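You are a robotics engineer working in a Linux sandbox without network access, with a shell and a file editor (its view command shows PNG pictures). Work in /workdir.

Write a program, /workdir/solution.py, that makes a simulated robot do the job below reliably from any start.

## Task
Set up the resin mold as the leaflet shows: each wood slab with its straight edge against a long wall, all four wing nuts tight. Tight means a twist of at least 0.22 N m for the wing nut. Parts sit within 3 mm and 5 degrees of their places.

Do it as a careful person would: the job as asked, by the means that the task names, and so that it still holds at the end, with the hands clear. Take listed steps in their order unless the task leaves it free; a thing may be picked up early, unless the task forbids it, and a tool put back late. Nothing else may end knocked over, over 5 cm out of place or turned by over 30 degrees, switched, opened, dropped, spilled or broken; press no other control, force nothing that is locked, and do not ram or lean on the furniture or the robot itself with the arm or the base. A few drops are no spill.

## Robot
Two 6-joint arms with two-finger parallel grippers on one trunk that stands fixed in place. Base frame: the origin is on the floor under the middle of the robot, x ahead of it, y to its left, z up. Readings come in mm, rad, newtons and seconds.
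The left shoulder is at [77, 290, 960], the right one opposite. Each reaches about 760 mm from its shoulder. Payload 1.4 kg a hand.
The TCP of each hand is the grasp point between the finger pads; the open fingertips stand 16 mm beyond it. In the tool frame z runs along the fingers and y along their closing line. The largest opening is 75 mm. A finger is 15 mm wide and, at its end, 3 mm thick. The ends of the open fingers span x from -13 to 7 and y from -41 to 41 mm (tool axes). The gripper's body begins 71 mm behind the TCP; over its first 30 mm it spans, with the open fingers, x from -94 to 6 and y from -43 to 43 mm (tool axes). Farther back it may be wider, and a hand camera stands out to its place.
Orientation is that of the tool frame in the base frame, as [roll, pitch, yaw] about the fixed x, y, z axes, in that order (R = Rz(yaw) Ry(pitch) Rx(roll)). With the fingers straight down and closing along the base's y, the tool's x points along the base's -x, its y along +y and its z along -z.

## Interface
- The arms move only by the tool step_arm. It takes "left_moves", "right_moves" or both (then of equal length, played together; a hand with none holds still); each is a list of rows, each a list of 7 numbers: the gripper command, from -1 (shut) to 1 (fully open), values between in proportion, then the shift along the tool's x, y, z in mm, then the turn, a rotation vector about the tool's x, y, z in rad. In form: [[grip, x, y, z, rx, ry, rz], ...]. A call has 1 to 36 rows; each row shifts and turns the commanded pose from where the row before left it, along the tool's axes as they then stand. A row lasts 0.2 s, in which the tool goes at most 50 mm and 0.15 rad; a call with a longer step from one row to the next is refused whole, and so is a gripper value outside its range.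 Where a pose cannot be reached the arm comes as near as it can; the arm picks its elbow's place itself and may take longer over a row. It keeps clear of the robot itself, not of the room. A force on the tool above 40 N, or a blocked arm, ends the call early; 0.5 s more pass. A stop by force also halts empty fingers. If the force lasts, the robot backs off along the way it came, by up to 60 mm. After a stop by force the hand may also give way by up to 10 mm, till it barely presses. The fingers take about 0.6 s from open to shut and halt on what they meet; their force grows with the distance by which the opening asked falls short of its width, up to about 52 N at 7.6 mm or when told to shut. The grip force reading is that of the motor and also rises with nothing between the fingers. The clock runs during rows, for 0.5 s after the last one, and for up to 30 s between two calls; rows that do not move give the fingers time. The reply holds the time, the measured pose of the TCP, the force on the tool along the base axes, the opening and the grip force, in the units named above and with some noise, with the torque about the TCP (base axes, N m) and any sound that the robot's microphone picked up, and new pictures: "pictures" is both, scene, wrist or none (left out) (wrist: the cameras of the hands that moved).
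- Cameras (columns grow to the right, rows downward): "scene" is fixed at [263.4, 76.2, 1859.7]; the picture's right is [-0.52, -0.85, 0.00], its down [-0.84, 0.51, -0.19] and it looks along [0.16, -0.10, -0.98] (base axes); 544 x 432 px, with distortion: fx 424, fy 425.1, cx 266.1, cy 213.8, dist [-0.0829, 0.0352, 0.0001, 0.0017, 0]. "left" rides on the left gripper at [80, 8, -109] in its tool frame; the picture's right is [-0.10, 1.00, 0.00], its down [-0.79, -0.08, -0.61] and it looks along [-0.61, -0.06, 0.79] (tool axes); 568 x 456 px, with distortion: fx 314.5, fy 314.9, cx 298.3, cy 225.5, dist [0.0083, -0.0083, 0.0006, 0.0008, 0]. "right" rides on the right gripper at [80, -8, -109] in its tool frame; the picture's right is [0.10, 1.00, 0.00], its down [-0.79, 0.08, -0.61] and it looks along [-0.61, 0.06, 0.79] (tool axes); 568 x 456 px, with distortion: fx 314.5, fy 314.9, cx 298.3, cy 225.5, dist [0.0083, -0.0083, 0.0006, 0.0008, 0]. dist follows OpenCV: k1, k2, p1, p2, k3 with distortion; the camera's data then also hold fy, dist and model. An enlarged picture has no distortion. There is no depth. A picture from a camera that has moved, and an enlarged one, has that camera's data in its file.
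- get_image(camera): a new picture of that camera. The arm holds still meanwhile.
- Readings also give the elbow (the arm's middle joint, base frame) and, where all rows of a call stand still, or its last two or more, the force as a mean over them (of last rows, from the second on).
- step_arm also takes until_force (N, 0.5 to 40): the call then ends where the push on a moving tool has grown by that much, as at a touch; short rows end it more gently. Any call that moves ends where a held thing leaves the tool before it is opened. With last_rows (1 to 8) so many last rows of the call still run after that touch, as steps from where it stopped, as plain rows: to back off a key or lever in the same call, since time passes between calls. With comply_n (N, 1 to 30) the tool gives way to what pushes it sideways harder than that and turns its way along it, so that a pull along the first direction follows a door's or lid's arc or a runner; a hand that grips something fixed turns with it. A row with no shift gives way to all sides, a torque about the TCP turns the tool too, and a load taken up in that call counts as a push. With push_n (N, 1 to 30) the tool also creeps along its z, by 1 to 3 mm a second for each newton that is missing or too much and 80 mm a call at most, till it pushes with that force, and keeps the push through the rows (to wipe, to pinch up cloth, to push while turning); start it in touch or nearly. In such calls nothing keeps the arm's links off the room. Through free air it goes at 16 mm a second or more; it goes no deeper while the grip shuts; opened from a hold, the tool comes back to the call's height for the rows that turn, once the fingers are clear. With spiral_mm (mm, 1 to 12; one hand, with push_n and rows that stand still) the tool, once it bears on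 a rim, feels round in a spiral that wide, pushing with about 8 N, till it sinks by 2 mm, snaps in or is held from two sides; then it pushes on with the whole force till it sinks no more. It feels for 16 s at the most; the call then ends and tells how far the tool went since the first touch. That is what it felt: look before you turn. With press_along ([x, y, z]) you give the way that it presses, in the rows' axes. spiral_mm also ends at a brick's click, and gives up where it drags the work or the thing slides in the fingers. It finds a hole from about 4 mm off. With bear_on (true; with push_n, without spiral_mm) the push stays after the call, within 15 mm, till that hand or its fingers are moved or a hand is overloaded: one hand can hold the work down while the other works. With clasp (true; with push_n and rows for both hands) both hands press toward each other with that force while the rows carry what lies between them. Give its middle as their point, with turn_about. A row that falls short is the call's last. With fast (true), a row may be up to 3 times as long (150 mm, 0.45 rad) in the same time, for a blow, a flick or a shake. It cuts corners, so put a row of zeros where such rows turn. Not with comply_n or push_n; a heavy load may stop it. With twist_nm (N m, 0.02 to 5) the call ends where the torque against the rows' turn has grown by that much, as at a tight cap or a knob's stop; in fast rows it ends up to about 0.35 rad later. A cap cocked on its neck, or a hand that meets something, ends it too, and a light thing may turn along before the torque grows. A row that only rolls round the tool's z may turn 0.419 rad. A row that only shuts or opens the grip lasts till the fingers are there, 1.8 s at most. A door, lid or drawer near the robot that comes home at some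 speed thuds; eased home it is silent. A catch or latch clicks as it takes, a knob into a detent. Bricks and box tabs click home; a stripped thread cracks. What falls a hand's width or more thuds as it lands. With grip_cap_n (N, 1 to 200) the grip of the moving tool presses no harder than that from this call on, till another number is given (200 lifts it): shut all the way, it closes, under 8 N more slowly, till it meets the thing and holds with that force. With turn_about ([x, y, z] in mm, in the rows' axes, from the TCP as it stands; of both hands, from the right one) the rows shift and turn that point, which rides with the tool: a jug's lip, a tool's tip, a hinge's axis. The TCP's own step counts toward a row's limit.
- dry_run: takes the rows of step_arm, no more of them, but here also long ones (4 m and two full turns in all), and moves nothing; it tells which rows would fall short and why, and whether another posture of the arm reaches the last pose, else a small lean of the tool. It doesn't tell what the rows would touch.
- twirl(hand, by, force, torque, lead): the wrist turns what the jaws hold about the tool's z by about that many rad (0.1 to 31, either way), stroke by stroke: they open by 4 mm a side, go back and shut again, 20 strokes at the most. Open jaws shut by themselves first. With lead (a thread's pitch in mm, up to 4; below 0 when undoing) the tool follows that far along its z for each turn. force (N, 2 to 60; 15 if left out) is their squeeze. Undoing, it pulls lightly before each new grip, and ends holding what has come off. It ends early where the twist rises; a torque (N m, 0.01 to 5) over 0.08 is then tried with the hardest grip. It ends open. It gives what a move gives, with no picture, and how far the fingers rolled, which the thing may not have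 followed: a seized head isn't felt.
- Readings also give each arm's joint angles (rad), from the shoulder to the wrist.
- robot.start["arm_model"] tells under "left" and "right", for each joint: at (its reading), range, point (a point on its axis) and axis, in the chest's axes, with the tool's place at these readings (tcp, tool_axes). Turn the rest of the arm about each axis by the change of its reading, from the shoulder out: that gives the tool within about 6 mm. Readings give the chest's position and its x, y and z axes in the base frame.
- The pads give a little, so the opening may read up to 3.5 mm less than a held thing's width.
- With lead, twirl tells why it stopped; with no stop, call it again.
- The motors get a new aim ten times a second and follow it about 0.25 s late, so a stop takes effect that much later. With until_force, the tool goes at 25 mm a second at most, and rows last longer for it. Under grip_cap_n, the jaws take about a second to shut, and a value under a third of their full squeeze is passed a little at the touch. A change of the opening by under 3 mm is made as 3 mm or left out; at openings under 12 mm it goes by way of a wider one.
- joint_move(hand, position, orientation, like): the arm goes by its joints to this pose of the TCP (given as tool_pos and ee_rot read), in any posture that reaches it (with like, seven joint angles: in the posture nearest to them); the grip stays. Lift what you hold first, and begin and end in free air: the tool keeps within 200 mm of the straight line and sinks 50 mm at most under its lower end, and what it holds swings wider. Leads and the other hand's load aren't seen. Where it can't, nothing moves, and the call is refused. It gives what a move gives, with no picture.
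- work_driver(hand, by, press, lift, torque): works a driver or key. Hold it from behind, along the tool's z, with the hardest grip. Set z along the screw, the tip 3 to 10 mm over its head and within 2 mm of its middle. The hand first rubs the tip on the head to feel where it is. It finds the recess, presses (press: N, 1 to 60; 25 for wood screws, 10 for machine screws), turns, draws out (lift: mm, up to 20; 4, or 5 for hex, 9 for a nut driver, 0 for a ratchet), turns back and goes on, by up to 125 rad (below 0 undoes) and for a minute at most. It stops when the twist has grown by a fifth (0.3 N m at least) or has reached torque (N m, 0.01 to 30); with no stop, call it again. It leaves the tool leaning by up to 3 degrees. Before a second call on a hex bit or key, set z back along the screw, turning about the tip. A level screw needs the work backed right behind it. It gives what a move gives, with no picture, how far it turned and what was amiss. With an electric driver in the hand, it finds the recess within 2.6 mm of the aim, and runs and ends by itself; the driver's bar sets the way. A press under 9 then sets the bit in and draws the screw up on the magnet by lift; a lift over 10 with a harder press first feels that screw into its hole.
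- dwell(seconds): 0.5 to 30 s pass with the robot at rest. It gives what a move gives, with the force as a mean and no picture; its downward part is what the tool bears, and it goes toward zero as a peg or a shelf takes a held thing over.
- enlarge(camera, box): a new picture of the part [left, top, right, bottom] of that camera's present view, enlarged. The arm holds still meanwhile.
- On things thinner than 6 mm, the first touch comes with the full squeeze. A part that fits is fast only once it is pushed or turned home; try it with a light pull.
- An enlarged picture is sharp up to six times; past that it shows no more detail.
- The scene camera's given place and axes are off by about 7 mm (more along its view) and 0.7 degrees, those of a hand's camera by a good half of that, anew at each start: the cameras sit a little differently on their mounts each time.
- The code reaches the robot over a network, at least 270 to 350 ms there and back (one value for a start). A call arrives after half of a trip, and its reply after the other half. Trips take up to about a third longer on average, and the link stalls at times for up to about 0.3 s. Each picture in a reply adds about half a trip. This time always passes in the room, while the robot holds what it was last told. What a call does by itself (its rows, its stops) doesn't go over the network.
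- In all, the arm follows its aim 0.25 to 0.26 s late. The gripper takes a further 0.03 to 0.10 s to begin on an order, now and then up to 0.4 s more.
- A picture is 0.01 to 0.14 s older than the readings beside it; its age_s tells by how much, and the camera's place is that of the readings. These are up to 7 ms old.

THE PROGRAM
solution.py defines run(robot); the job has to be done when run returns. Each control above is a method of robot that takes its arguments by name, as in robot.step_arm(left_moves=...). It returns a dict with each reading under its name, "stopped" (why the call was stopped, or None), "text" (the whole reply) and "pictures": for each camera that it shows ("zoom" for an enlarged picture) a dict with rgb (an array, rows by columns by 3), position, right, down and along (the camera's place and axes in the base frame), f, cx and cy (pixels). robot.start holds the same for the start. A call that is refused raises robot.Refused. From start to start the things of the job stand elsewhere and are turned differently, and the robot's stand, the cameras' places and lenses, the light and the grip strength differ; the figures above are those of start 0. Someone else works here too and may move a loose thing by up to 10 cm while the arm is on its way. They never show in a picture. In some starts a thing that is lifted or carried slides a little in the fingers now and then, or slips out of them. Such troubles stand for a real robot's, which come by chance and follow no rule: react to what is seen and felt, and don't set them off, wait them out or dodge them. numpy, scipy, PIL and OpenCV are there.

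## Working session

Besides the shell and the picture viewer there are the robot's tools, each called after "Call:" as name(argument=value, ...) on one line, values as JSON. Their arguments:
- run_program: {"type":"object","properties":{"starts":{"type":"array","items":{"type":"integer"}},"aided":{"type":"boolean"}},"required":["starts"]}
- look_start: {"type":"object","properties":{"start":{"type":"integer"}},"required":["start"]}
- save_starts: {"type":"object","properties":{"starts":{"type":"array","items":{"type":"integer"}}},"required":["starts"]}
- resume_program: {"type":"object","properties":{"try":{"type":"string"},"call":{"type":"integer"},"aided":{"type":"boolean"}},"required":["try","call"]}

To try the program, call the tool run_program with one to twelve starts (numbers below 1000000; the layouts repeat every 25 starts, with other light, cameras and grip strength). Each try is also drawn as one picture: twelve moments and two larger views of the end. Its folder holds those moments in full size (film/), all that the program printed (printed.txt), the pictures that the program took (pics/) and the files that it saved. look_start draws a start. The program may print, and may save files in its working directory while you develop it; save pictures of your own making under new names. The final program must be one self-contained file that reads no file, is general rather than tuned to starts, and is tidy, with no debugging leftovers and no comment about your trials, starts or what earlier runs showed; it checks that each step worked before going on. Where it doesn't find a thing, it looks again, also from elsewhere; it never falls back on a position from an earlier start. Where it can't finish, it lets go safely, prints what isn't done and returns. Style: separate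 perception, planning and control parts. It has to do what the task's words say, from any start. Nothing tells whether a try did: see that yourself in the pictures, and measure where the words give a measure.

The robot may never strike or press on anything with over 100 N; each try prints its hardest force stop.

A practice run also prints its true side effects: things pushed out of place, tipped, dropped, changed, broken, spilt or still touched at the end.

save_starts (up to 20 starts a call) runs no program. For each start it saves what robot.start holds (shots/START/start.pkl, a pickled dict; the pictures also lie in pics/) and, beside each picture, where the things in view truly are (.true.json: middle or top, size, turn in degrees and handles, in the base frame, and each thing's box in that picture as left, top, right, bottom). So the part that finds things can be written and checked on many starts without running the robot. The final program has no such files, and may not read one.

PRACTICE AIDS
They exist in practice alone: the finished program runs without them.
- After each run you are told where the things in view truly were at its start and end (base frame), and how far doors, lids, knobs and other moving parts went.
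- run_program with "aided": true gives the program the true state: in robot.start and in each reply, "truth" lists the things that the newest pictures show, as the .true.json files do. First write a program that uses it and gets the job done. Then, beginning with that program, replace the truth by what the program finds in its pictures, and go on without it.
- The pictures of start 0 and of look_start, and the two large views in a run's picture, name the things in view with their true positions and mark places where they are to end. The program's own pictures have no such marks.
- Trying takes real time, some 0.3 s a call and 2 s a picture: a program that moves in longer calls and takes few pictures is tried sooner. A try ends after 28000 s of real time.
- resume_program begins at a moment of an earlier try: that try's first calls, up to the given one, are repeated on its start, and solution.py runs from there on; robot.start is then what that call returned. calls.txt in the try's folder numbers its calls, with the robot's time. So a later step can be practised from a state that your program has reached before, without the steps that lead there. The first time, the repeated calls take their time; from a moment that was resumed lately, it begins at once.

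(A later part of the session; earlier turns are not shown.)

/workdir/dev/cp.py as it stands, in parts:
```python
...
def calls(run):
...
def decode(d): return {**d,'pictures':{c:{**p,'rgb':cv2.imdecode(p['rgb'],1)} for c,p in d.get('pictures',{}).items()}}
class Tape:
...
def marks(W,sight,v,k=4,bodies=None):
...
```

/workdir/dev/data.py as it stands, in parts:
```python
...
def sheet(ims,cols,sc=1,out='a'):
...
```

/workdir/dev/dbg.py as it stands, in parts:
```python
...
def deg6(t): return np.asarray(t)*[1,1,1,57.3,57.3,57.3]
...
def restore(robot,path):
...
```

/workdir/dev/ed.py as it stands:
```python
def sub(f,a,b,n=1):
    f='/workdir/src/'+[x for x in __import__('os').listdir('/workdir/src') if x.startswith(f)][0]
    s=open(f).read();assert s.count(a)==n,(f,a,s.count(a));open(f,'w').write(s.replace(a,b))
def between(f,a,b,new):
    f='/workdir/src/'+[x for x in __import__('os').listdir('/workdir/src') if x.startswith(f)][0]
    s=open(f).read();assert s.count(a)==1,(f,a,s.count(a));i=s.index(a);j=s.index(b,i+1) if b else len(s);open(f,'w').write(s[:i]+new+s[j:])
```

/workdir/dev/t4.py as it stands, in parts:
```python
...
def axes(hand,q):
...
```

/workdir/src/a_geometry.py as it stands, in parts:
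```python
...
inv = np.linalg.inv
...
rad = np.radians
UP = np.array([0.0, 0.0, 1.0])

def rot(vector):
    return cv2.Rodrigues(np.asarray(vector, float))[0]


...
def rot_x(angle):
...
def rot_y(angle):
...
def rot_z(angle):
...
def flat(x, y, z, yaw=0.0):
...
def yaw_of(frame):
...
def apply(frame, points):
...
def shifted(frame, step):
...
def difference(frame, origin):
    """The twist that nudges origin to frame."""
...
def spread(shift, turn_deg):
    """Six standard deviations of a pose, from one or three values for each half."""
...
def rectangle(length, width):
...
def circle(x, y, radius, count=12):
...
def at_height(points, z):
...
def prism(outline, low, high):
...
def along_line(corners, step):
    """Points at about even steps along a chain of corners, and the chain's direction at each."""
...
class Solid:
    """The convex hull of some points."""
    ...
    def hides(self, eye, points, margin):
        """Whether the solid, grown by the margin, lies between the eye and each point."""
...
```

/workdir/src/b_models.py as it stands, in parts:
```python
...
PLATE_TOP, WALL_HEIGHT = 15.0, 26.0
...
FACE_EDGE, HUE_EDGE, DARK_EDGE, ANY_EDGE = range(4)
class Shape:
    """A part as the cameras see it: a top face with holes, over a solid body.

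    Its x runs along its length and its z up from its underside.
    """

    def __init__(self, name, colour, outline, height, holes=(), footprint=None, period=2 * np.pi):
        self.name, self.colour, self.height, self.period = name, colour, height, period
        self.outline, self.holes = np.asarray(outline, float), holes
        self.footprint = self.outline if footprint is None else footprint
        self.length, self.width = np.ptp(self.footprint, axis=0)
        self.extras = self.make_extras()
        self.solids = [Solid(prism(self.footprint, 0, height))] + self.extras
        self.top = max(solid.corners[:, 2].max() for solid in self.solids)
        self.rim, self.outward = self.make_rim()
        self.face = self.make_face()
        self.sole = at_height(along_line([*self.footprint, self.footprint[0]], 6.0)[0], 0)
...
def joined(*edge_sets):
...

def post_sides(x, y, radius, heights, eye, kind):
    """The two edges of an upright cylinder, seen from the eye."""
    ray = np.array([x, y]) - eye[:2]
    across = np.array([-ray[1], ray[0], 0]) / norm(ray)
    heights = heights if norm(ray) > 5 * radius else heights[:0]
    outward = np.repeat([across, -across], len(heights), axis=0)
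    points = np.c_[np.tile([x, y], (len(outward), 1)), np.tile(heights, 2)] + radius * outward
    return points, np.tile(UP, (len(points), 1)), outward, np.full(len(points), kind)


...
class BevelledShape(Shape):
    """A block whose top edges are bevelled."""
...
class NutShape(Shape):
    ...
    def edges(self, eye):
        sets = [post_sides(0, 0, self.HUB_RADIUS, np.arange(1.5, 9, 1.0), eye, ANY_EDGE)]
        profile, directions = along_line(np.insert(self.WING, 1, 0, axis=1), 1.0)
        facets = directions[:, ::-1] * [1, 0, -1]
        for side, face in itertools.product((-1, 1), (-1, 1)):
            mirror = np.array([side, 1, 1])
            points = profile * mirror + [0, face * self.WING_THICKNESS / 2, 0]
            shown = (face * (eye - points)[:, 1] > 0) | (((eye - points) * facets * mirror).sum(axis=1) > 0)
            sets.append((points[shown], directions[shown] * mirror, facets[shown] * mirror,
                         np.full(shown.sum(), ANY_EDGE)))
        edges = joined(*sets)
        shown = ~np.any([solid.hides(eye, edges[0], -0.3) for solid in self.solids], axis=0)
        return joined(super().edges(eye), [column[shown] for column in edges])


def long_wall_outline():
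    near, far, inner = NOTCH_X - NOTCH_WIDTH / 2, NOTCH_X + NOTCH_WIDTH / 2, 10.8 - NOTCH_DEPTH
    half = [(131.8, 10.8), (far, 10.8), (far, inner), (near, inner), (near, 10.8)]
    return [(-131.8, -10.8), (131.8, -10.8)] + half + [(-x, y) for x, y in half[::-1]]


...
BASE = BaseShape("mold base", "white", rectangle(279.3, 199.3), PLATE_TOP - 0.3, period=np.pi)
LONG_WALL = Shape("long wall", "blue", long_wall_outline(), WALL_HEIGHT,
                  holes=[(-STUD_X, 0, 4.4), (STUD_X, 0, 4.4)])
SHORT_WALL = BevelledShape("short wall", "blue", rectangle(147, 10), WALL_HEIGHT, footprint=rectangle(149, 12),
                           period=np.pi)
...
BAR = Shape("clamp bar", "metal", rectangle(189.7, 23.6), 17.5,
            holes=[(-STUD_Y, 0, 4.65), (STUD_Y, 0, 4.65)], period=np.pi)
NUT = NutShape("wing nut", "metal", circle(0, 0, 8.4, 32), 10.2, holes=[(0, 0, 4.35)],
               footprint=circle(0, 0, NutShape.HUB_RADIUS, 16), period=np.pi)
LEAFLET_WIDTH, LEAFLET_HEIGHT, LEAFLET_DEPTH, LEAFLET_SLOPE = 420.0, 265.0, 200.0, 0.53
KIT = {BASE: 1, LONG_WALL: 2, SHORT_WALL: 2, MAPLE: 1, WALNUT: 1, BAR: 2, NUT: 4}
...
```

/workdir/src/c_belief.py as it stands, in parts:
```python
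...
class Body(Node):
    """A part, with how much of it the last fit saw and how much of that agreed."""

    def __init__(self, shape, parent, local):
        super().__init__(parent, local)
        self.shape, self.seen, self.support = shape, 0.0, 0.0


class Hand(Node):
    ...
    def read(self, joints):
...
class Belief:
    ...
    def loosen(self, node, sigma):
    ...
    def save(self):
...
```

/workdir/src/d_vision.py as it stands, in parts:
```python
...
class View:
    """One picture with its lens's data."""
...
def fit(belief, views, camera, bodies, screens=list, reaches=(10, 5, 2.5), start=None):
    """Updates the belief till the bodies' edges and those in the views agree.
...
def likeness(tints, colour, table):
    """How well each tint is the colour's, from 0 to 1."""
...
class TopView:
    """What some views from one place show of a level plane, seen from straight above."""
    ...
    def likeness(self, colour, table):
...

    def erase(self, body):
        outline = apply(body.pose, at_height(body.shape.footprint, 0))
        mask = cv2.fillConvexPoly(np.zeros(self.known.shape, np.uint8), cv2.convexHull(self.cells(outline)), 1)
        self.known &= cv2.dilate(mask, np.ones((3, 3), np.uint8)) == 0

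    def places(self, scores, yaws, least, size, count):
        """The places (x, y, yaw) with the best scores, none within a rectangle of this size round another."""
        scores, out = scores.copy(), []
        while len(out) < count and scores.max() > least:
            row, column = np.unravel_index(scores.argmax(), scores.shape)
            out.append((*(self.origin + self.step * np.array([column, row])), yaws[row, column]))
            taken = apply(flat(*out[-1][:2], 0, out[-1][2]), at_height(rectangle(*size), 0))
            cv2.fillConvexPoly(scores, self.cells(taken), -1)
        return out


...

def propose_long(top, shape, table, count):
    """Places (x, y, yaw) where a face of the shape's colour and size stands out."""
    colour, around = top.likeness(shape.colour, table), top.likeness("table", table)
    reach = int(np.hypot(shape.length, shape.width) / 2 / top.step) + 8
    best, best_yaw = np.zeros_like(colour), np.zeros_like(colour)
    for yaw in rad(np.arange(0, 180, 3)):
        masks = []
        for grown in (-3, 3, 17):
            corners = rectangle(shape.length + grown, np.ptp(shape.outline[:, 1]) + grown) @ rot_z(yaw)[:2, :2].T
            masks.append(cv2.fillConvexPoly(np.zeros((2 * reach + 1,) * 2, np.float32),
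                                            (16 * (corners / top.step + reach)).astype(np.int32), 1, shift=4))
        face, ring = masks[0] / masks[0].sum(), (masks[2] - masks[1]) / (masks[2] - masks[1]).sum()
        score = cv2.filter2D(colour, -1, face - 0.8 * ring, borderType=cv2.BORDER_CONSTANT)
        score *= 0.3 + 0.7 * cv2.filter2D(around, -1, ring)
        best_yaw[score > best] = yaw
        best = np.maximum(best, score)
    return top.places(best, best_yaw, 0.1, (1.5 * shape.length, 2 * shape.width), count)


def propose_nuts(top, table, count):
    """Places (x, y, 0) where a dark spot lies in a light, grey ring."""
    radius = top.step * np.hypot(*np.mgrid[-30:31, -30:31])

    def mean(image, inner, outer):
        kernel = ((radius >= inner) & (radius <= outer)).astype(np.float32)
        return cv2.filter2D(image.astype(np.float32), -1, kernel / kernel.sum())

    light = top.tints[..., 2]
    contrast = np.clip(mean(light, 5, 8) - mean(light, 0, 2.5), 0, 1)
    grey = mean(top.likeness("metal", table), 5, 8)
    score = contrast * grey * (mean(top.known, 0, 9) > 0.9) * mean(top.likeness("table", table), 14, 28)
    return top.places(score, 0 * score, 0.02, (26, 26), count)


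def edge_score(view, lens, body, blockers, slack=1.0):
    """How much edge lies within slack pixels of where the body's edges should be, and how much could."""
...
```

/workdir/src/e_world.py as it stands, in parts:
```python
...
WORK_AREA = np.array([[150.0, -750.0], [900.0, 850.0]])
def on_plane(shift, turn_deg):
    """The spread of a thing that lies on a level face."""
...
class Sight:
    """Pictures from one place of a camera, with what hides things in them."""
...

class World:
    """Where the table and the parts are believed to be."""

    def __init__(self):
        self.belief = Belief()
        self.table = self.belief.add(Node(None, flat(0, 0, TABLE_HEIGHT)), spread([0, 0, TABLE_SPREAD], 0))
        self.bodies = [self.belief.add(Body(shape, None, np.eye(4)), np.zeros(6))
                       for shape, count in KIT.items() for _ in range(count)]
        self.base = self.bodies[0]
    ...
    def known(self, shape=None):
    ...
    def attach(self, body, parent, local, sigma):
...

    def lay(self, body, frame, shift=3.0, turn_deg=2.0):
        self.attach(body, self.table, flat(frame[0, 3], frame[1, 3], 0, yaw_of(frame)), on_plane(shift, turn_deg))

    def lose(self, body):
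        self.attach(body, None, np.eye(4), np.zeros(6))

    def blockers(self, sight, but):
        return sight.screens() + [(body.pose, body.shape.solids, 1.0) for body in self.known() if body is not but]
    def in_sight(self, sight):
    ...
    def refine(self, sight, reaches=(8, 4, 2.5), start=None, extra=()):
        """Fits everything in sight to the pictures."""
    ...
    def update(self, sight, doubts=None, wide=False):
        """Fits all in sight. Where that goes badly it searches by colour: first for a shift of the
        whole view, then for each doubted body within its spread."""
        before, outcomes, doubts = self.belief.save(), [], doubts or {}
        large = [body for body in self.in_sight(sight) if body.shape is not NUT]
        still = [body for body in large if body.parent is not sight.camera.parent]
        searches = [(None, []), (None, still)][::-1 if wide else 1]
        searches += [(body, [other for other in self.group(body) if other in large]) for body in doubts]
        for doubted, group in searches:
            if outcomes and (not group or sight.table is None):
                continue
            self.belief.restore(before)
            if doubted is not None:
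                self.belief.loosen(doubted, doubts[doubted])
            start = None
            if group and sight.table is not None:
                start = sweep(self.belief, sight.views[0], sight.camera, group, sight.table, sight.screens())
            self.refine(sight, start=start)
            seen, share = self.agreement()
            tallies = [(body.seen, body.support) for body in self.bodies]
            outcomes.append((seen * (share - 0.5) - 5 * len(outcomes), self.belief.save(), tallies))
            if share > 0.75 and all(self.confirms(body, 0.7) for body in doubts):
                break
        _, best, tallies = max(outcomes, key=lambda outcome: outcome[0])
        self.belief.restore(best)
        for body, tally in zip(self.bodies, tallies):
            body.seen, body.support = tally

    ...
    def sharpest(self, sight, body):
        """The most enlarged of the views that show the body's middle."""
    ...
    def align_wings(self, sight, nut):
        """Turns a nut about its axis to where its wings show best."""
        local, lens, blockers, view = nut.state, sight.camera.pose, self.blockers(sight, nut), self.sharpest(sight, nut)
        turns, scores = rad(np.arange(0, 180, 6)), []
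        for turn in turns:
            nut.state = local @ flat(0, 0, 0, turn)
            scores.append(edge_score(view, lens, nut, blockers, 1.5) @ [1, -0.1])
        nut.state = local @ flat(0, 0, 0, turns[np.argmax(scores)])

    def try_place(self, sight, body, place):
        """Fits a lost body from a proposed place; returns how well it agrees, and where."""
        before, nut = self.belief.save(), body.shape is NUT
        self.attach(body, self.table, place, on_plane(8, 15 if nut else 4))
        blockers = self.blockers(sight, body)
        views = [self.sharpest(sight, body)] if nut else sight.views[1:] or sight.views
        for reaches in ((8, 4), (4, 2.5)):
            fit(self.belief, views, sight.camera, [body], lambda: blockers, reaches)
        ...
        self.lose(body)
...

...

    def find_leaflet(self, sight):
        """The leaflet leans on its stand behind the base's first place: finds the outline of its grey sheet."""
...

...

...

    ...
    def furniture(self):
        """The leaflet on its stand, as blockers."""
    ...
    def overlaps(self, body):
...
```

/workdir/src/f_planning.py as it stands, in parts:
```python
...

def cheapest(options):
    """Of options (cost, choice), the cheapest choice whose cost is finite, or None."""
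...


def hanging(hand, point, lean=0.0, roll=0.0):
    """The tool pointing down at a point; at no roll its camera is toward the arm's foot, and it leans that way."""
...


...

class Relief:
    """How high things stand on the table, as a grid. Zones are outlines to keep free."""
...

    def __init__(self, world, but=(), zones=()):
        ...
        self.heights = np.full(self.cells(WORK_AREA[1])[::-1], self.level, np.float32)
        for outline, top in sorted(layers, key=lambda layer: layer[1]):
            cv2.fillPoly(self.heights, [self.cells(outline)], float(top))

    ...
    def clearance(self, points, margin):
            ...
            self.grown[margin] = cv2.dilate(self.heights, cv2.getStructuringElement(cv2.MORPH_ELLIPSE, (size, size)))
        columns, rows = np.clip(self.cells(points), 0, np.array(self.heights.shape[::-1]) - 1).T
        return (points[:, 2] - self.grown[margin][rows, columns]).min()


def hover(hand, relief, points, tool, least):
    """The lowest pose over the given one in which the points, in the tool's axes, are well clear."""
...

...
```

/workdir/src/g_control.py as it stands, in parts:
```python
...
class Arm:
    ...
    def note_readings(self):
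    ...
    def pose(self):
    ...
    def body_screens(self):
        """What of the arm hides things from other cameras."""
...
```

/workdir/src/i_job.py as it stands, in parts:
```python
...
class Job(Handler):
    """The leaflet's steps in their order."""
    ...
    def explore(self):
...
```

View /workdir/view/a.png

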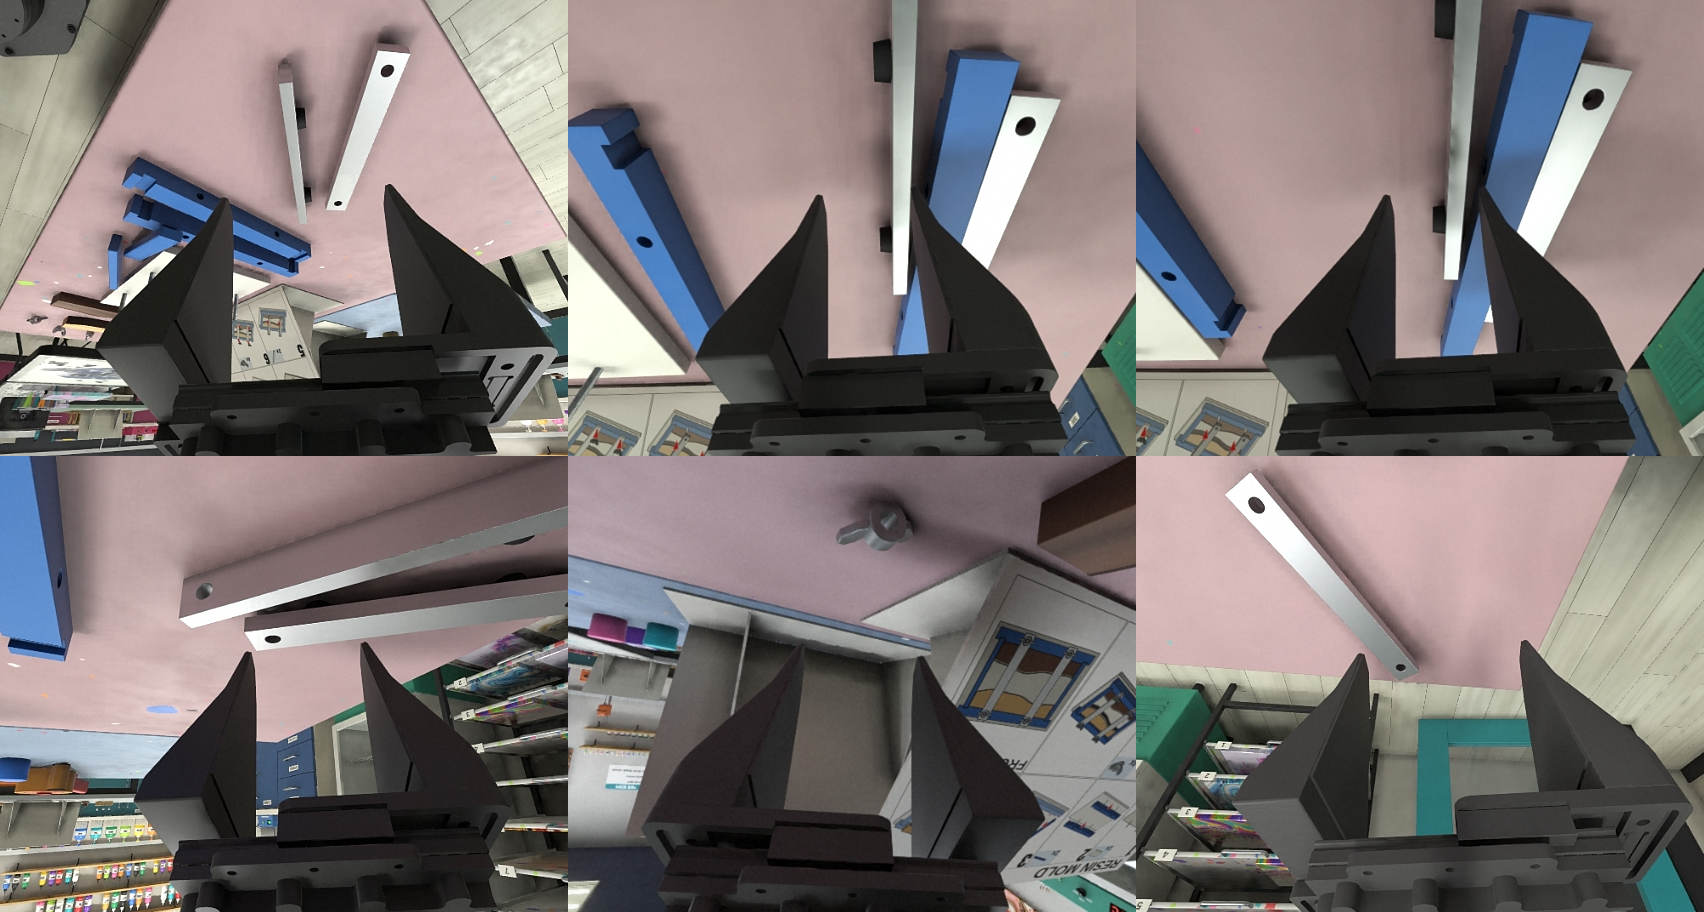

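```bash
cd /workdir && cp -r src src_before_righting && cat > /tmp/e4.py <<'EOF'
exec(open('/workdir/dev/ed.py').read())
# ---- models
sub('b_','''    Its x runs along its length and its z up from its underside.
    """

    def __init__(self, name, colour, outline, height, holes=(), footprint=None, period=2 * np.pi):
        self.name, self.colour, self.height, self.period = name, colour, height, period
''','''    Its x runs along its length and its z up from its underside. A part that lies on its side has a shape
    of its own: kind is then its usual shape, and upright the pose of that shape in this one's axes.
    """

    def __init__(self, name, colour, outline, height, holes=(), footprint=None, period=2 * np.pi,
                 kind=None, upright=np.eye(4)):
        self.name, self.colour, self.height, self.period = name, colour, height, period
        self.kind, self.upright = kind or self, upright
''')
sub('b_','''def long_wall_outline():''','''class LyingNutShape(Shape):
    def edges(self, eye):
        eye, (turn, ring) = apply(inv(self.upright), eye), (self.upright[:3, :3], at_height(circle(0, 0, 1, 36), 0))
        underside = [(radius * ring, np.cross(UP, ring), ring, np.zeros(len(ring))) for radius in (4.35, 8.7)]
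        edges = joined(self.kind.edges(eye), *underside)
        shown = ~np.any([solid.hides(eye, edges[0], -0.6) for solid in self.kind.solids], axis=0)
        points, directions, outward, _ = (column[shown] for column in edges)
        return apply(self.upright, points), directions @ turn.T, outward @ turn.T, np.full(len(points), ANY_EDGE)


class LyingBarShape(Shape):
    """Its two black feet stand out to its -y side."""
    FEET = [np.array([(x - 8, -5), (x - 7, -13), (x + 7, -13), (x + 8, -5)]) for x in (-52.5, 52.5)]

    def make_extras(self):
        return [Solid(prism(foot, 4, 19)) for foot in self.FEET]

    def edges(self, eye):
        sets = [along_line(at_height(foot, self.height / 2), 0.7) for foot in self.FEET]
        return joined(super().edges(eye), *((points, ways, np.cross(ways, UP), np.full(len(ways), DARK_EDGE))
                                            for points, ways in sets))


def on_its_side(shape, width):
    """The arguments that make a shape the lying one of a long part that is so wide."""
    return dict(name=shape.name, colour=shape.colour, height=width, kind=shape,
                upright=pose(rot_x(-np.pi / 2), (0, -WALL_HEIGHT / 2, width / 2)))


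def long_wall_outline():''')
sub('b_','''LEAFLET_WIDTH, LEAFLET_HEIGHT''','''LYING = {LONG_WALL: Shape(outline=rectangle(263.6, 25.6), period=np.pi, **on_its_side(LONG_WALL, 21.8)),
         SHORT_WALL: BevelledShape(outline=rectangle(147, 24), footprint=rectangle(149, 26), period=np.pi,
                                   **on_its_side(SHORT_WALL, 12.0)),
         BAR: LyingBarShape(outline=rectangle(189.7, 9.6), **on_its_side(BAR, 23.8)),
         NUT: LyingNutShape(NUT.name, NUT.colour, rectangle(19.7, 37.6), 13.0, kind=NUT,
                            upright=pose(rot_y(np.pi / 2) @ rot_z(np.pi / 2), (-10, 0, 8.7)))}
LEAFLET_WIDTH, LEAFLET_HEIGHT''')
sub('c_','''    """A part, with how much of it the last fit saw and how much of that agreed."""
''','''    """A part, with how much of it the last fit saw and how much of that agreed.

    One that may have fallen can lie on its side, or on other parts.
    """
''')
sub('c_','''self.shape, self.seen, self.support = shape, 0.0, 0.0
''','''self.shape, self.seen, self.support, self.fallen = shape, 0.0, 0.0, False

    @property
    def upright_pose(self):
        """The pose of the part's usual shape; of those that look alike, the one that is most nearly upright."""
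        frames = [self.pose @ flat(0, 0, 0, turn) @ self.shape.upright for turn in np.arange(0, 6, self.shape.period)]
        return max(frames, key=lambda frame: round(frame[2, 2], 3))
''')
# ---- vision
between('d_','    def erase(self, body)','    def places','')
between('d_','def propose_long','def propose_nuts','''def propose_long(top, shape, table, count, trust):
    """Places (x, y, yaw) where a face of the shape's colour and size stands out.

    Trust, from 0 to 1, is how far the table is counted on to show round it.
    """
    colour, around = top.likeness(shape.colour, table), top.likeness("table", table)
    reach = int(np.hypot(shape.length, shape.width) / 2 / top.step) + 8
    best, best_yaw = np.zeros_like(colour), np.zeros_like(colour)
    for yaw in rad(np.arange(0, 180, 15 if shape.kind is NUT else 3)):
        masks = []
        for grown in (-3, 3, 17):
            corners = rectangle(shape.length + grown, np.ptp(shape.outline[:, 1]) + grown) @ rot_z(yaw)[:2, :2].T
            masks.append(cv2.fillConvexPoly(np.zeros((2 * reach + 1,) * 2, np.float32),
                                            (16 * (corners / top.step + reach)).astype(np.int32), 1, shift=4))
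        face, ring = masks[0] / masks[0].sum(), (masks[2] - masks[1]) / (masks[2] - masks[1]).sum()
        score = cv2.filter2D(colour, -1, face - 0.8 * ring, borderType=cv2.BORDER_CONSTANT)
        score *= 1 - trust + trust * cv2.filter2D(around, -1, ring)
        best_yaw[score > best] = yaw
        best = np.maximum(best, score)
    return top.places(best, best_yaw, 0.1, (1.5 * shape.length, 2 * shape.width), count)


''')
sub('d_','def propose_nuts(top, table, count):','def propose_nuts(top, table, count, trust):')
sub('d_','''    score = contrast * grey * (mean(top.known, 0, 9) > 0.9) * mean(top.likeness("table", table), 14, 28)
''','''    score = contrast * grey * (mean(top.known, 0, 9) > 0.9)
    score *= 1 - trust + trust * mean(top.likeness("table", table), 14, 28)
''')
# ---- world
s=open('/workdir/src/f_planning.py').read();i=s.index('class Relief:');j=s.index('def hover(');relief=s[i:j]
open('/workdir/src/f_planning.py','w').write(s[:i]+s[j:])
relief=relief.rstrip()+'''

    def resting(self, shape, x, y, yaw):
        """The pose against the table in which a part at this place comes to rest on what lies under it."""
        xs, slopes = np.linspace(-0.48, 0.48, 41) * shape.length, np.linspace(-0.3, 0.3, 61) * (shape.kind is not NUT)
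        cells = np.clip(self.cells(apply(flat(x, y, 0, yaw), np.outer(xs, [1, 0, 0]))), 0, self.last)
        profile = ndimage.grey_opening(self.heights[cells[:, 1], cells[:, 0]], 3) - self.level
        heights = (profile - np.outer(slopes, xs)).max(axis=1)
        best = np.argmin(heights + np.abs(slopes))
        return flat(x, y, heights[best], yaw) @ pose(rot_y(-np.arctan(slopes[best])))


'''
relief=relief.replace("        for outline, top in sorted(","        self.last = self.cells(WORK_AREA[1]) - 1\n        for outline, top in sorted(").replace("np.array(self.heights.shape[::-1]) - 1)","self.last)")
sub('e_','class World:',relief+'class World:')
sub('e_','''        self.attach(body, None, np.eye(4), np.zeros(6))
''','''        self.attach(body, None, np.eye(4), np.zeros(6))
        body.shape = body.shape.kind
''')
sub('e_','''    def lay(self, body, frame, shift=3.0, turn_deg=2.0):
''','''    def perch(self, body, place, shift, turn_deg):
        """Puts a body at a place against the table; if that is on other parts, its height and tilt are unsure."""
        loft = spread([0, 0, 4], [8, 8, 0]) * (place[2, 3] > 3)
        self.attach(body, self.table, place, on_plane(shift, turn_deg) + loft)

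    def lay(self, body, frame, shift=3.0, turn_deg=2.0):
''')
sub('e_',"large = [body for body in self.in_sight(sight) if body.shape is not NUT]","large = [body for body in self.in_sight(sight) if body.shape.kind is not NUT]")
sub('e_',"turns, scores = rad(np.arange(0, 180, 6)), []","turns, scores = np.arange(0, nut.shape.period, rad(6)), []")
between('e_','    def try_place','    def find_leaflet','''    def try_place(self, sight, body, shape, place):
        """Fits a lost body, in this shape, from a proposed place; returns how well it agrees, and where."""
        before, nut, body.shape = self.belief.save(), shape.kind is NUT, shape
        self.perch(body, place, 8, 15 if nut else 4)
        blockers = self.blockers(sight, body)
        views = [self.sharpest(sight, body)] if nut else sight.views[1:] or sight.views
        for reaches in ((8, 4), (4, 2.5)):
            fit(self.belief, views, sight.camera, [body], lambda: blockers, reaches)
            if nut and reaches[0] == 8:
                self.align_wings(sight, body)
                self.belief.loosen(body, on_plane(2, 10))
        quality, place = body.support * min(1, body.seen / (25 if nut else 120)), body.state
        self.belief.restore(before)
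        self.lose(body)
        return quality, shape, place

    def propose(self, sight, shape, fallen):
        """Places against the table where a lost part may lie in this shape."""
        eye, level = sight.camera.pose[:3, 3], self.level + shape.height
        covers = [(body.pose, body.shape.solids, 0) for body in self.known() if not fallen or body.shape.colour == shape.colour]
        top = TopView(sight.views, sight.camera.pose, sight.screens() + self.furniture() + covers, level,
                      WORK_AREA, 1.0 if shape is NUT else 2.0)
        count = len(self.lost(shape.kind)) + 2 + 2 * fallen
        spots = (propose_nuts(top, sight.table, count + 2, 0.7 if fallen else 1.0) if shape is NUT
                 else propose_long(top, shape, sight.table, count, 0.3 if fallen else 0.7))
        relief, places = Relief(self), []
        for x, y, yaw in spots:
            options = []
            for height in range(0, 56, 5) if fallen else ():
                place = relief.resting(shape, *([x, y] + (eye[:2] - [x, y]) * height / (eye[2] - level)), yaw)
                options.append((abs(place[2, 3] - height), place))
            place = cheapest(options)
            places += [flat(x, y, 0, yaw)] + ([place] if place is not None and place[2, 3] > 3 else [])
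        return places

    def find_again(self, sight, body):
        """Searches the pictures for a loose part that does not show where it was believed to be."""
        last, hints = body.state, []
        if body.shape.kind is NUT:
            lens, blockers, view = sight.camera.pose, self.blockers(sight, body), self.sharpest(sight, body)
            for dx, dy in itertools.product(range(-12, 13, 3), repeat=2):
                body.state = shifted(last, (dx, dy, 0))
                hints.append((edge_score(view, lens, body, blockers, 4) @ [1, -0.1], body.state))
        self.lose(body)
        self.discover(sight, [body.shape], [place for _, place in sorted(hints, key=lambda hint: hint[0])[-4:]], 0.62)
        self.refine(sight, (4, 2.5))

    def discover(self, sight, kinds=KIT, hints=(), least=0.72):
        """Searches the pictures for the parts that are lost, also at the hinted places."""
        for kind in kinds:
            lost = sorted(self.lost(kind), key=lambda body: body.fallen)
            if not lost or sight.table is None:
                continue
            fallen = lost[-1].fallen
            trials = [self.try_place(sight, lost[0], shape, place @ flat(0, 0, 0, turn))
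                      for shape in [kind] + ([LYING[kind]] if fallen and kind in LYING else [])
                      for place in [*hints, *self.propose(sight, shape, fallen)]
                      for turn in np.arange(0, shape.period - 0.1, np.pi)]
            for quality, shape, place in sorted(trials, key=lambda trial: -trial[0]):
                if lost and quality > least:
                    lost[-1].shape = shape
                    self.perch(lost[-1], place, 6, 3)
                    log('   found', shape.name, shape is kind, '%.2f' % quality, deg6(difference(place, np.eye(4))), self.overlaps(lost[-1]))
                    if self.overlaps(lost[-1]):
                        self.lose(lost[-1])
                    else:
                        lost.pop()
            if kind is BASE and self.known(BASE):
                self.refine(sight)
                if self.base.pose[0, 1] < 0:
                    self.base.state = self.base.state @ flat(0, 0, 0, np.pi)
                if self.leaflet is None:
                    self.find_leaflet(sight)

''')
s=open('/workdir/src/f_planning.py').read();i=s.index('def cheapest(');j=s.index('def hanging(');ch=s[i:j]
open('/workdir/src/f_planning.py','w').write(s[:i]+s[j:])
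sub('a_','def rot(vector):',ch+'def rot(vector):')
EOF
python /tmp/e4.py && cat > /tmp/f1.py <<'EOF'
# offline: find the fallen parts in the last survey of the drop runs
class R: pass
exec(open('/workdir/dev/cp.py').read())
REC=R();REC.n=0
import re
def log(*a): print(*a)
def log_look(*a): pass
run=sys.argv[1];C=calls(run)
marks_=[int(l.split()[0]) for l in open(f'/workdir/runs/{run}/log.txt') if 'survey' in l]
def sight_at(J,n):
    i=n
    while C[i][0]=='enlarge': i-=1
    j=i
    while 'left_tool_pos' not in C[j][2]: j-=1
    J.rig.reply=decode(C[j][2])
    for a in J.arms: a.note_readings()
    screens=[s for a in J.arms for s in a.body_screens()]
    return Sight(J.rig.scene_camera,[View(list(decode(C[k][2])['pictures'].values())[0]) for k in range(i,n+1)],lambda:list(screens))
J=Job(Tape(run,0));J.explore();W=J.world
for b in W.bodies[1:]: W.lose(b);b.fallen=True
s=sight_at(J,marks_[int(sys.argv[2])]);t=time.time();print('----')
W.discover(s);W.refine(s);print(time.time()-t,[b.shape.name for b in W.lost()])
for b in W.known(): print(b.shape.name,b.shape is b.shape.kind,b.pose[:3,3],np.degrees(yaw_of(b.pose)).round(),'%.0f %.2f'%(b.seen,b.support))
sheet([marks(W,s,v,2) for v in s.views[1:]],3,.5,'a')
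EOF
python /tmp/f1.py 024_start5 -1 | sed -n '/----/,$p'
```

```text
----
   found long wall True 1.00 [522.  378.2   0.    0.    0.   -6.1] False
   found long wall False 1.00 [508.1 411.1   0.    0.   -0.  175.9] False
   found short wall True 1.00 [418.8 169.1   0.   -0.   -0.  108.1] False
   found maple slab True 1.00 [ 555.  -189.5    0.    -0.    -0.    -3.3] False
   found walnut slab True 1.00 [505.6 -55.   -0.    0.   -0.  171.2] False
   found clamp bar True 1.00 [523.5 589.7  -0.    0.    0.  126.8] False
   found clamp bar False 0.79 [493.8 537.7  -0.    0.    0.  -41.9] False
   found wing nut True 0.96 [ 494.7 -290.    -0.    -0.    -0.    66.4] False
   found wing nut True 0.88 [ 592.3 -281.4    0.    -0.    -0.   127.1] False
   found wing nut True 0.84 [ 370.1 -196.5   -0.     0.     0.     9.3] False
36.74108648300171 ['short wall', 'wing nut']
mold base True [568.4 143.4 740.5] -91.0 433 1.00
long wall False [508.1 411.1 740.5] 176.0 229 1.00
long wall True [522.  378.3 740.5] -6.0 266 0.99
short wall True [418.8 169.1 740.5] 108.0 202 1.00
maple slab True [ 555.1 -189.5  740.5] -3.0 194 1.00
walnut slab True [505.7 -55.1 740.5] 171.0 197 0.91
clamp bar False [493.8 537.7 740.5] -42.0 222 0.85
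clamp bar True [523.4 589.7 740.5] 127.0 213 1.00
wing nut True [ 370.1 -196.3  740.5] 9.0 86 0.80
wing nut True [ 592.2 -281.4  740.5] 127.0 79 0.96
wing nut True [ 494.7 -290.1  740.5] 66.0 87 0.93
```

View /workdir/view/a.png

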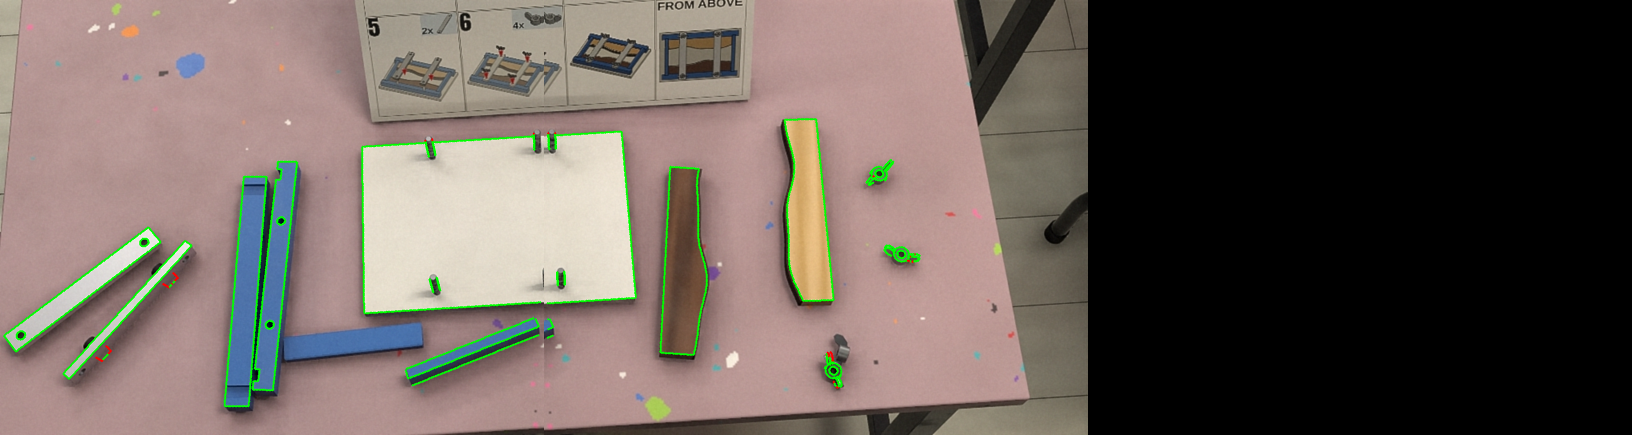

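```bash
cd /workdir && cat > /tmp/e5.py <<'EOF'
exec(open('/workdir/dev/ed.py').read())
between('b_','class LyingNutShape','def on_its_side','''class LyingNutShape(Shape):
    def edges(self, eye):
        eye = apply(inv(self.upright), eye)
        edges = joined(self.kind.edges(eye), *(ring_edges(0, radius, ANY_EDGE) for radius in (4.35, 8.7)))
        points, directions, outward, kinds = unhidden(edges, eye, self.kind.solids)
        return placed((points, directions, outward, np.full_like(kinds, ANY_EDGE)), self.upright)


class LyingBarShape(Shape):
    FEET, FOOT_RADIUS, FOOT_HEIGHT = (-52.5, 52.5), 7.5, 8.0

    def make_extras(self):
        return [Solid(apply(self.upright, prism(circle(x, 0, self.FOOT_RADIUS), 0, self.FOOT_HEIGHT))) for x in self.FEET]

    def edges(self, eye):
        below, sets = apply(inv(self.upright), eye), []
        for x in self.FEET:
            points, directions, outward, kinds = ring_edges(x, self.FOOT_RADIUS - 0.4, DARK_EDGE)
            outermost = (((below - points) * outward).sum(axis=1) > 0) != (below[2] < 0)
            sets.append([column[outermost] for column in (points, directions, outward - UP, kinds)])
            sets.append(post_sides(x, 0, self.FOOT_RADIUS, np.arange(0.5, self.FOOT_HEIGHT, 1), below, DARK_EDGE))
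        return joined(super().edges(eye), unhidden(placed(joined(*sets), self.upright), eye, self.solids[:1]))


''')
sub('b_','''def post_sides(''','''def placed(edges, frame):
    points, directions, outward, kinds = edges
    return apply(frame, points), directions @ frame[:3, :3].T, outward @ frame[:3, :3].T, kinds


def unhidden(edges, eye, solids):
    shown = ~np.any([solid.hides(eye, edges[0], -0.3) for solid in solids], axis=0)
    return [column[shown] for column in edges]


def ring_edges(x, radius, kind):
    """A circle in the plane of the underside."""
    outward = at_height(circle(0, 0, 1, round(6 * radius)), 0)
    return radius * outward + [x, 0, 0], np.cross(UP, outward), outward, np.full(len(outward), kind)


def post_sides(''')
sub('b_','''        edges = joined(*sets)
        shown = ~np.any([solid.hides(eye, edges[0], -0.3) for solid in self.solids], axis=0)
        return joined(super().edges(eye), [column[shown] for column in edges])
''','''        return joined(super().edges(eye), unhidden(joined(*sets), eye, self.solids))
''')
sub('e_','''        quality, place = body.support''','''        log('      try', shape.name, shape is shape.kind, deg6(difference(place, np.eye(4))), deg6(difference(body.state, np.eye(4))), '%.0f %.2f' % (body.seen, body.support))
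        quality, place = body.support''')
EOF
python /tmp/e5.py; python /tmp/f1.py 024_start5 -1 | sed -n '/----/,$p' | grep -E "(short|clamp|wing).*False \[|found (cl|wi|sh)" | sed 's/  */ /g'
```

```text
 try short wall False [442. 296. 0. 0. 0. 93.] [441.4 298.2 -0. -0. -0. 91.8] 151 0.72
 try short wall False [420. 168. 0. 0. 0. 108.] [416.5 167.4 0. -0. 0. 108.1] 162 0.50
 try short wall False [436. 408. 0. 0. 0. 93.] [433.3 407.5 -0. 0. -0. 92.3] 97 0.18
 try short wall False [428.2 402.8 25.1 -6. 5.7 92.9] [430.8 403.1 24.8 -9.6 -3. 90.9] 144 0.32
 try short wall False [808. 456. 0. 0. 0. 123.] [805.8 454.1 -0. -0. 0. 123.6] 138 0.04
 try short wall False [414. 288. 0. 0. 0. 123.] [414.2 287.7 0. 0. 0. 122.9] 153 0.18
 try short wall False [792. 532. 0. 0. 0. 90.] [798.7 531.8 0. -0. 0. 91.5] 144 0.10
 found short wall True 1.00 [418.8 169.1 0. -0. -0. 108.1] False
 try clamp bar False [494. 538. 0. 0. 0. 138.] [493.8 537.7 -0. 0. -0. 138.1] 145 1.00
 try clamp bar False [494. 538. 0. 0. 0. -42.] [493.8 537.7 -0. 0. 0. -41.9] 154 0.84
 try clamp bar False [564. 10. 0. 0. 0. 0.] [566.6 9.2 0. -0. -0. -0.8] 136 0.45
 try clamp bar False [564. 10. 0. 0. 0. 180.] [566.6 9.2 0. -0. -0. 179.2] 111 0.51
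 try clamp bar False [558. 11. 14.7 0. 0. 0. ] [558.2 10.2 14.9 -0.2 -5.2 -0.5] 143 0.46
 try clamp bar False [558. 11. 14.7 0. 0. 180. ] [558.2 10.5 14.9 -8.2 -1. 179.4] 141 0.44
 try clamp bar False [470. 100. 0. 0. 0. 90.] [469.8 100.6 -0. 0. -0. 89.1] 138 0.50
 try clamp bar False [470. 100. 0. 0. 0. -90.] [469.8 100.5 -0. 0. -0. -90.9] 155 0.50
 try clamp bar False [466.6 100. 11.4 -5.4 5.4 89.9] [466.3 100. 11.4 -3.6 2.3 87.8] 151 0.46
 try clamp bar False [466.6 100. 11.4 -5.4 -5.4 -89.9] [470.5 99.7 11.8 4.9 -11.8 -91.6] 156 0.49
 try clamp bar False [564. 276. 0. 0. 0. 0.] [562.5 277. -0. -0. -0. -0.8] 112 0.50
 try clamp bar False [564. 276. 0. 0. 0. 180.] [562.6 277. -0. -0. 0. 179.2] 134 0.43
 try clamp bar False [558. 274.2 14.7 0. 0. 0. ] [562. 275. 15.4 -0.2 -5.3 -1.5] 142 0.44
 try clamp bar False [558. 274.2 14.7 0. 0. 180. ] [562.1 271.4 15.2 -8.2 14.9 177.2] 138 0.50
 try clamp bar False [658. 186. 0. 0. 0. 90.] [659.5 185.5 0. 0. -0. 89.1] 126 0.51
 try clamp bar False [658. 186. 0. 0. 0. -90.] [659.5 185.5 0. 0. 0. -90.9] 110 0.55
 try clamp bar False [651. 185.2 14.7 0. 0. 90. ] [652.3 183.9 14.8 1. -0.1 89.5] 131 0.52
 try clamp bar False [651. 185.2 14.7 0. 0. -90. ] [652.3 183.9 14.8 0.1 1.2 -90.5] 139 0.46
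 try clamp bar False [516. 582. 0. 0. 0. 126.] [515.7 583.3 -0. -0. 0. 126.8] 146 0.48
 try clamp bar False [516. 582. 0. 0. 0. -54.] [515.6 583.4 -0. -0. -0. -53.2] 154 0.51
 found clamp bar True 1.00 [523.5 589.7 -0. 0. 0. 126.8] False
 found clamp bar False 1.00 [493.8 537.7 -0. 0. -0. 138.1] False
 try wing nut False [476. 24. 0. 0. 0. 0.] [476.1 22.8 0. 0. 0. -53.1] 31 0.59
 try wing nut False [476. 24. 0. 0. 0. 180.] [476.1 22.8 0. 0. 0. -53.1] 31 0.59
 try wing nut False [470.9 24.8 14.7 0. 0. 0. ] [470.9 24.6 14.7 0.6 1.3 -0.5] 82 0.45
 try wing nut False [470.9 24.8 14.7 0. 0. 180. ] [472. 24.3 14.8 -0.1 -1.2 2.1] 82 0.50
 try wing nut False [648. 12. 0. 0. 0. 90.] [648.4 11.9 0. 0. 0. 66.4] 9 0.58
 try wing nut False [648. 12. 0. 0. 0. -90.] [648.4 11.9 0. 0. 0. 66.4] 9 0.58
 try wing nut False [641.2 13. 14.7 0. 0. 90. ] [642.3 12.8 14.8 -2.1 2.4 87.3] 88 0.47
 try wing nut False [641.2 13. 14.7 0. 0. -90. ] [642.1 12.6 14.8 -0.5 0.1 80. ] 83 0.38
 try wing nut False [662. 264. 0. 0. 0. 0.] [ 661.7 264.5 -0. -0. -0. -137.6] 16 0.62
 try wing nut False [662. 264. 0. 0. 0. 180.] [ 661.7 264.5 -0. -0. -0. -137.6] 16 0.62
 try wing nut False [655. 262.4 14.7 0. 0. 0. ] [655.3 261.5 14.8 -0.4 0.2 163.7] 76 0.27
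 try wing nut False [655. 262.4 14.7 0. 0. 180. ] [655.5 262. 14.8 -0.7 0.3 167.7] 79 0.27
 try wing nut False [490. 276. 0. 0. 0. 90.] [ 489.6 276.2 -0. 0. -0. -136.4] 19 0.58
 try wing nut False [490. 276. 0. 0. 0. -90.] [ 489.6 276.2 -0. 0. -0. -136.4] 19 0.58
 try wing nut False [484.8 274.2 14.7 0. 0. 90. ] [483.7 275.1 14.7 -0.3 -0.5 -65.3] 86 0.33
 try wing nut False [484.8 274.2 14.7 0. 0. -90. ] [485.7 273.4 14.8 2.2 0.7 -79.4] 89 0.38
 try wing nut False [ 488. -742. 0. 0. 0. 90.] [ 488.5 -747.6 0. 0. -0. 89.4] 28 0.44
 try wing nut False [ 488. -742. 0. 0. 0. -90.] [ 488.5 -739.8 -0. -0. -0. -103.7] 28 0.36
 try wing nut False [880. 692. 0. 0. 0. 90.] [873.1 691.6 -0. -0. -0. 95.7] 77 0.43
 try wing nut False [880. 692. 0. 0. 0. -90.] [878.4 691.6 -0. -0. 0. 94.6] 70 0.37
 try wing nut False [ 890. -732. 0. 0. 0. 0.] [ 890.1 -732.9 0. -0. -0. -109.5] 26 0.33
 try wing nut False [ 890. -732. 0. 0. 0. 180.] [ 889. -733.9 -0. 0. -0. -119.1] 26 0.36
 try wing nut False [646. 274. 0. 0. 0. 90.] [646.5 274.8 0. -0. -0. -60.8] 23 0.60
 try wing nut False [646. 274. 0. 0. 0. -90.] [646.5 274.8 0. -0. -0. -60.8] 23 0.60
 try wing nut False [639.2 272.3 14.7 0. 0. 90. ] [638.7 272.6 14.7 -0.1 -0.4 -61.5] 79 0.31
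 try wing nut False [639.2 272.3 14.7 0. 0. -90. ] [642.6 273.2 15.2 -0.9 -0.5 -57.2] 80 0.32
 found wing nut True 0.96 [ 494.7 -290. -0. -0. -0. 66.4] False
 found wing nut True 0.88 [ 592.3 -281.4 0. -0. -0. 127.1] False
 found wing nut True 0.84 [ 370.1 -196.5 -0. 0. 0. 9.3] False
clamp bar False [493.7 537.8 740.5] 138.0 196 0.97
```

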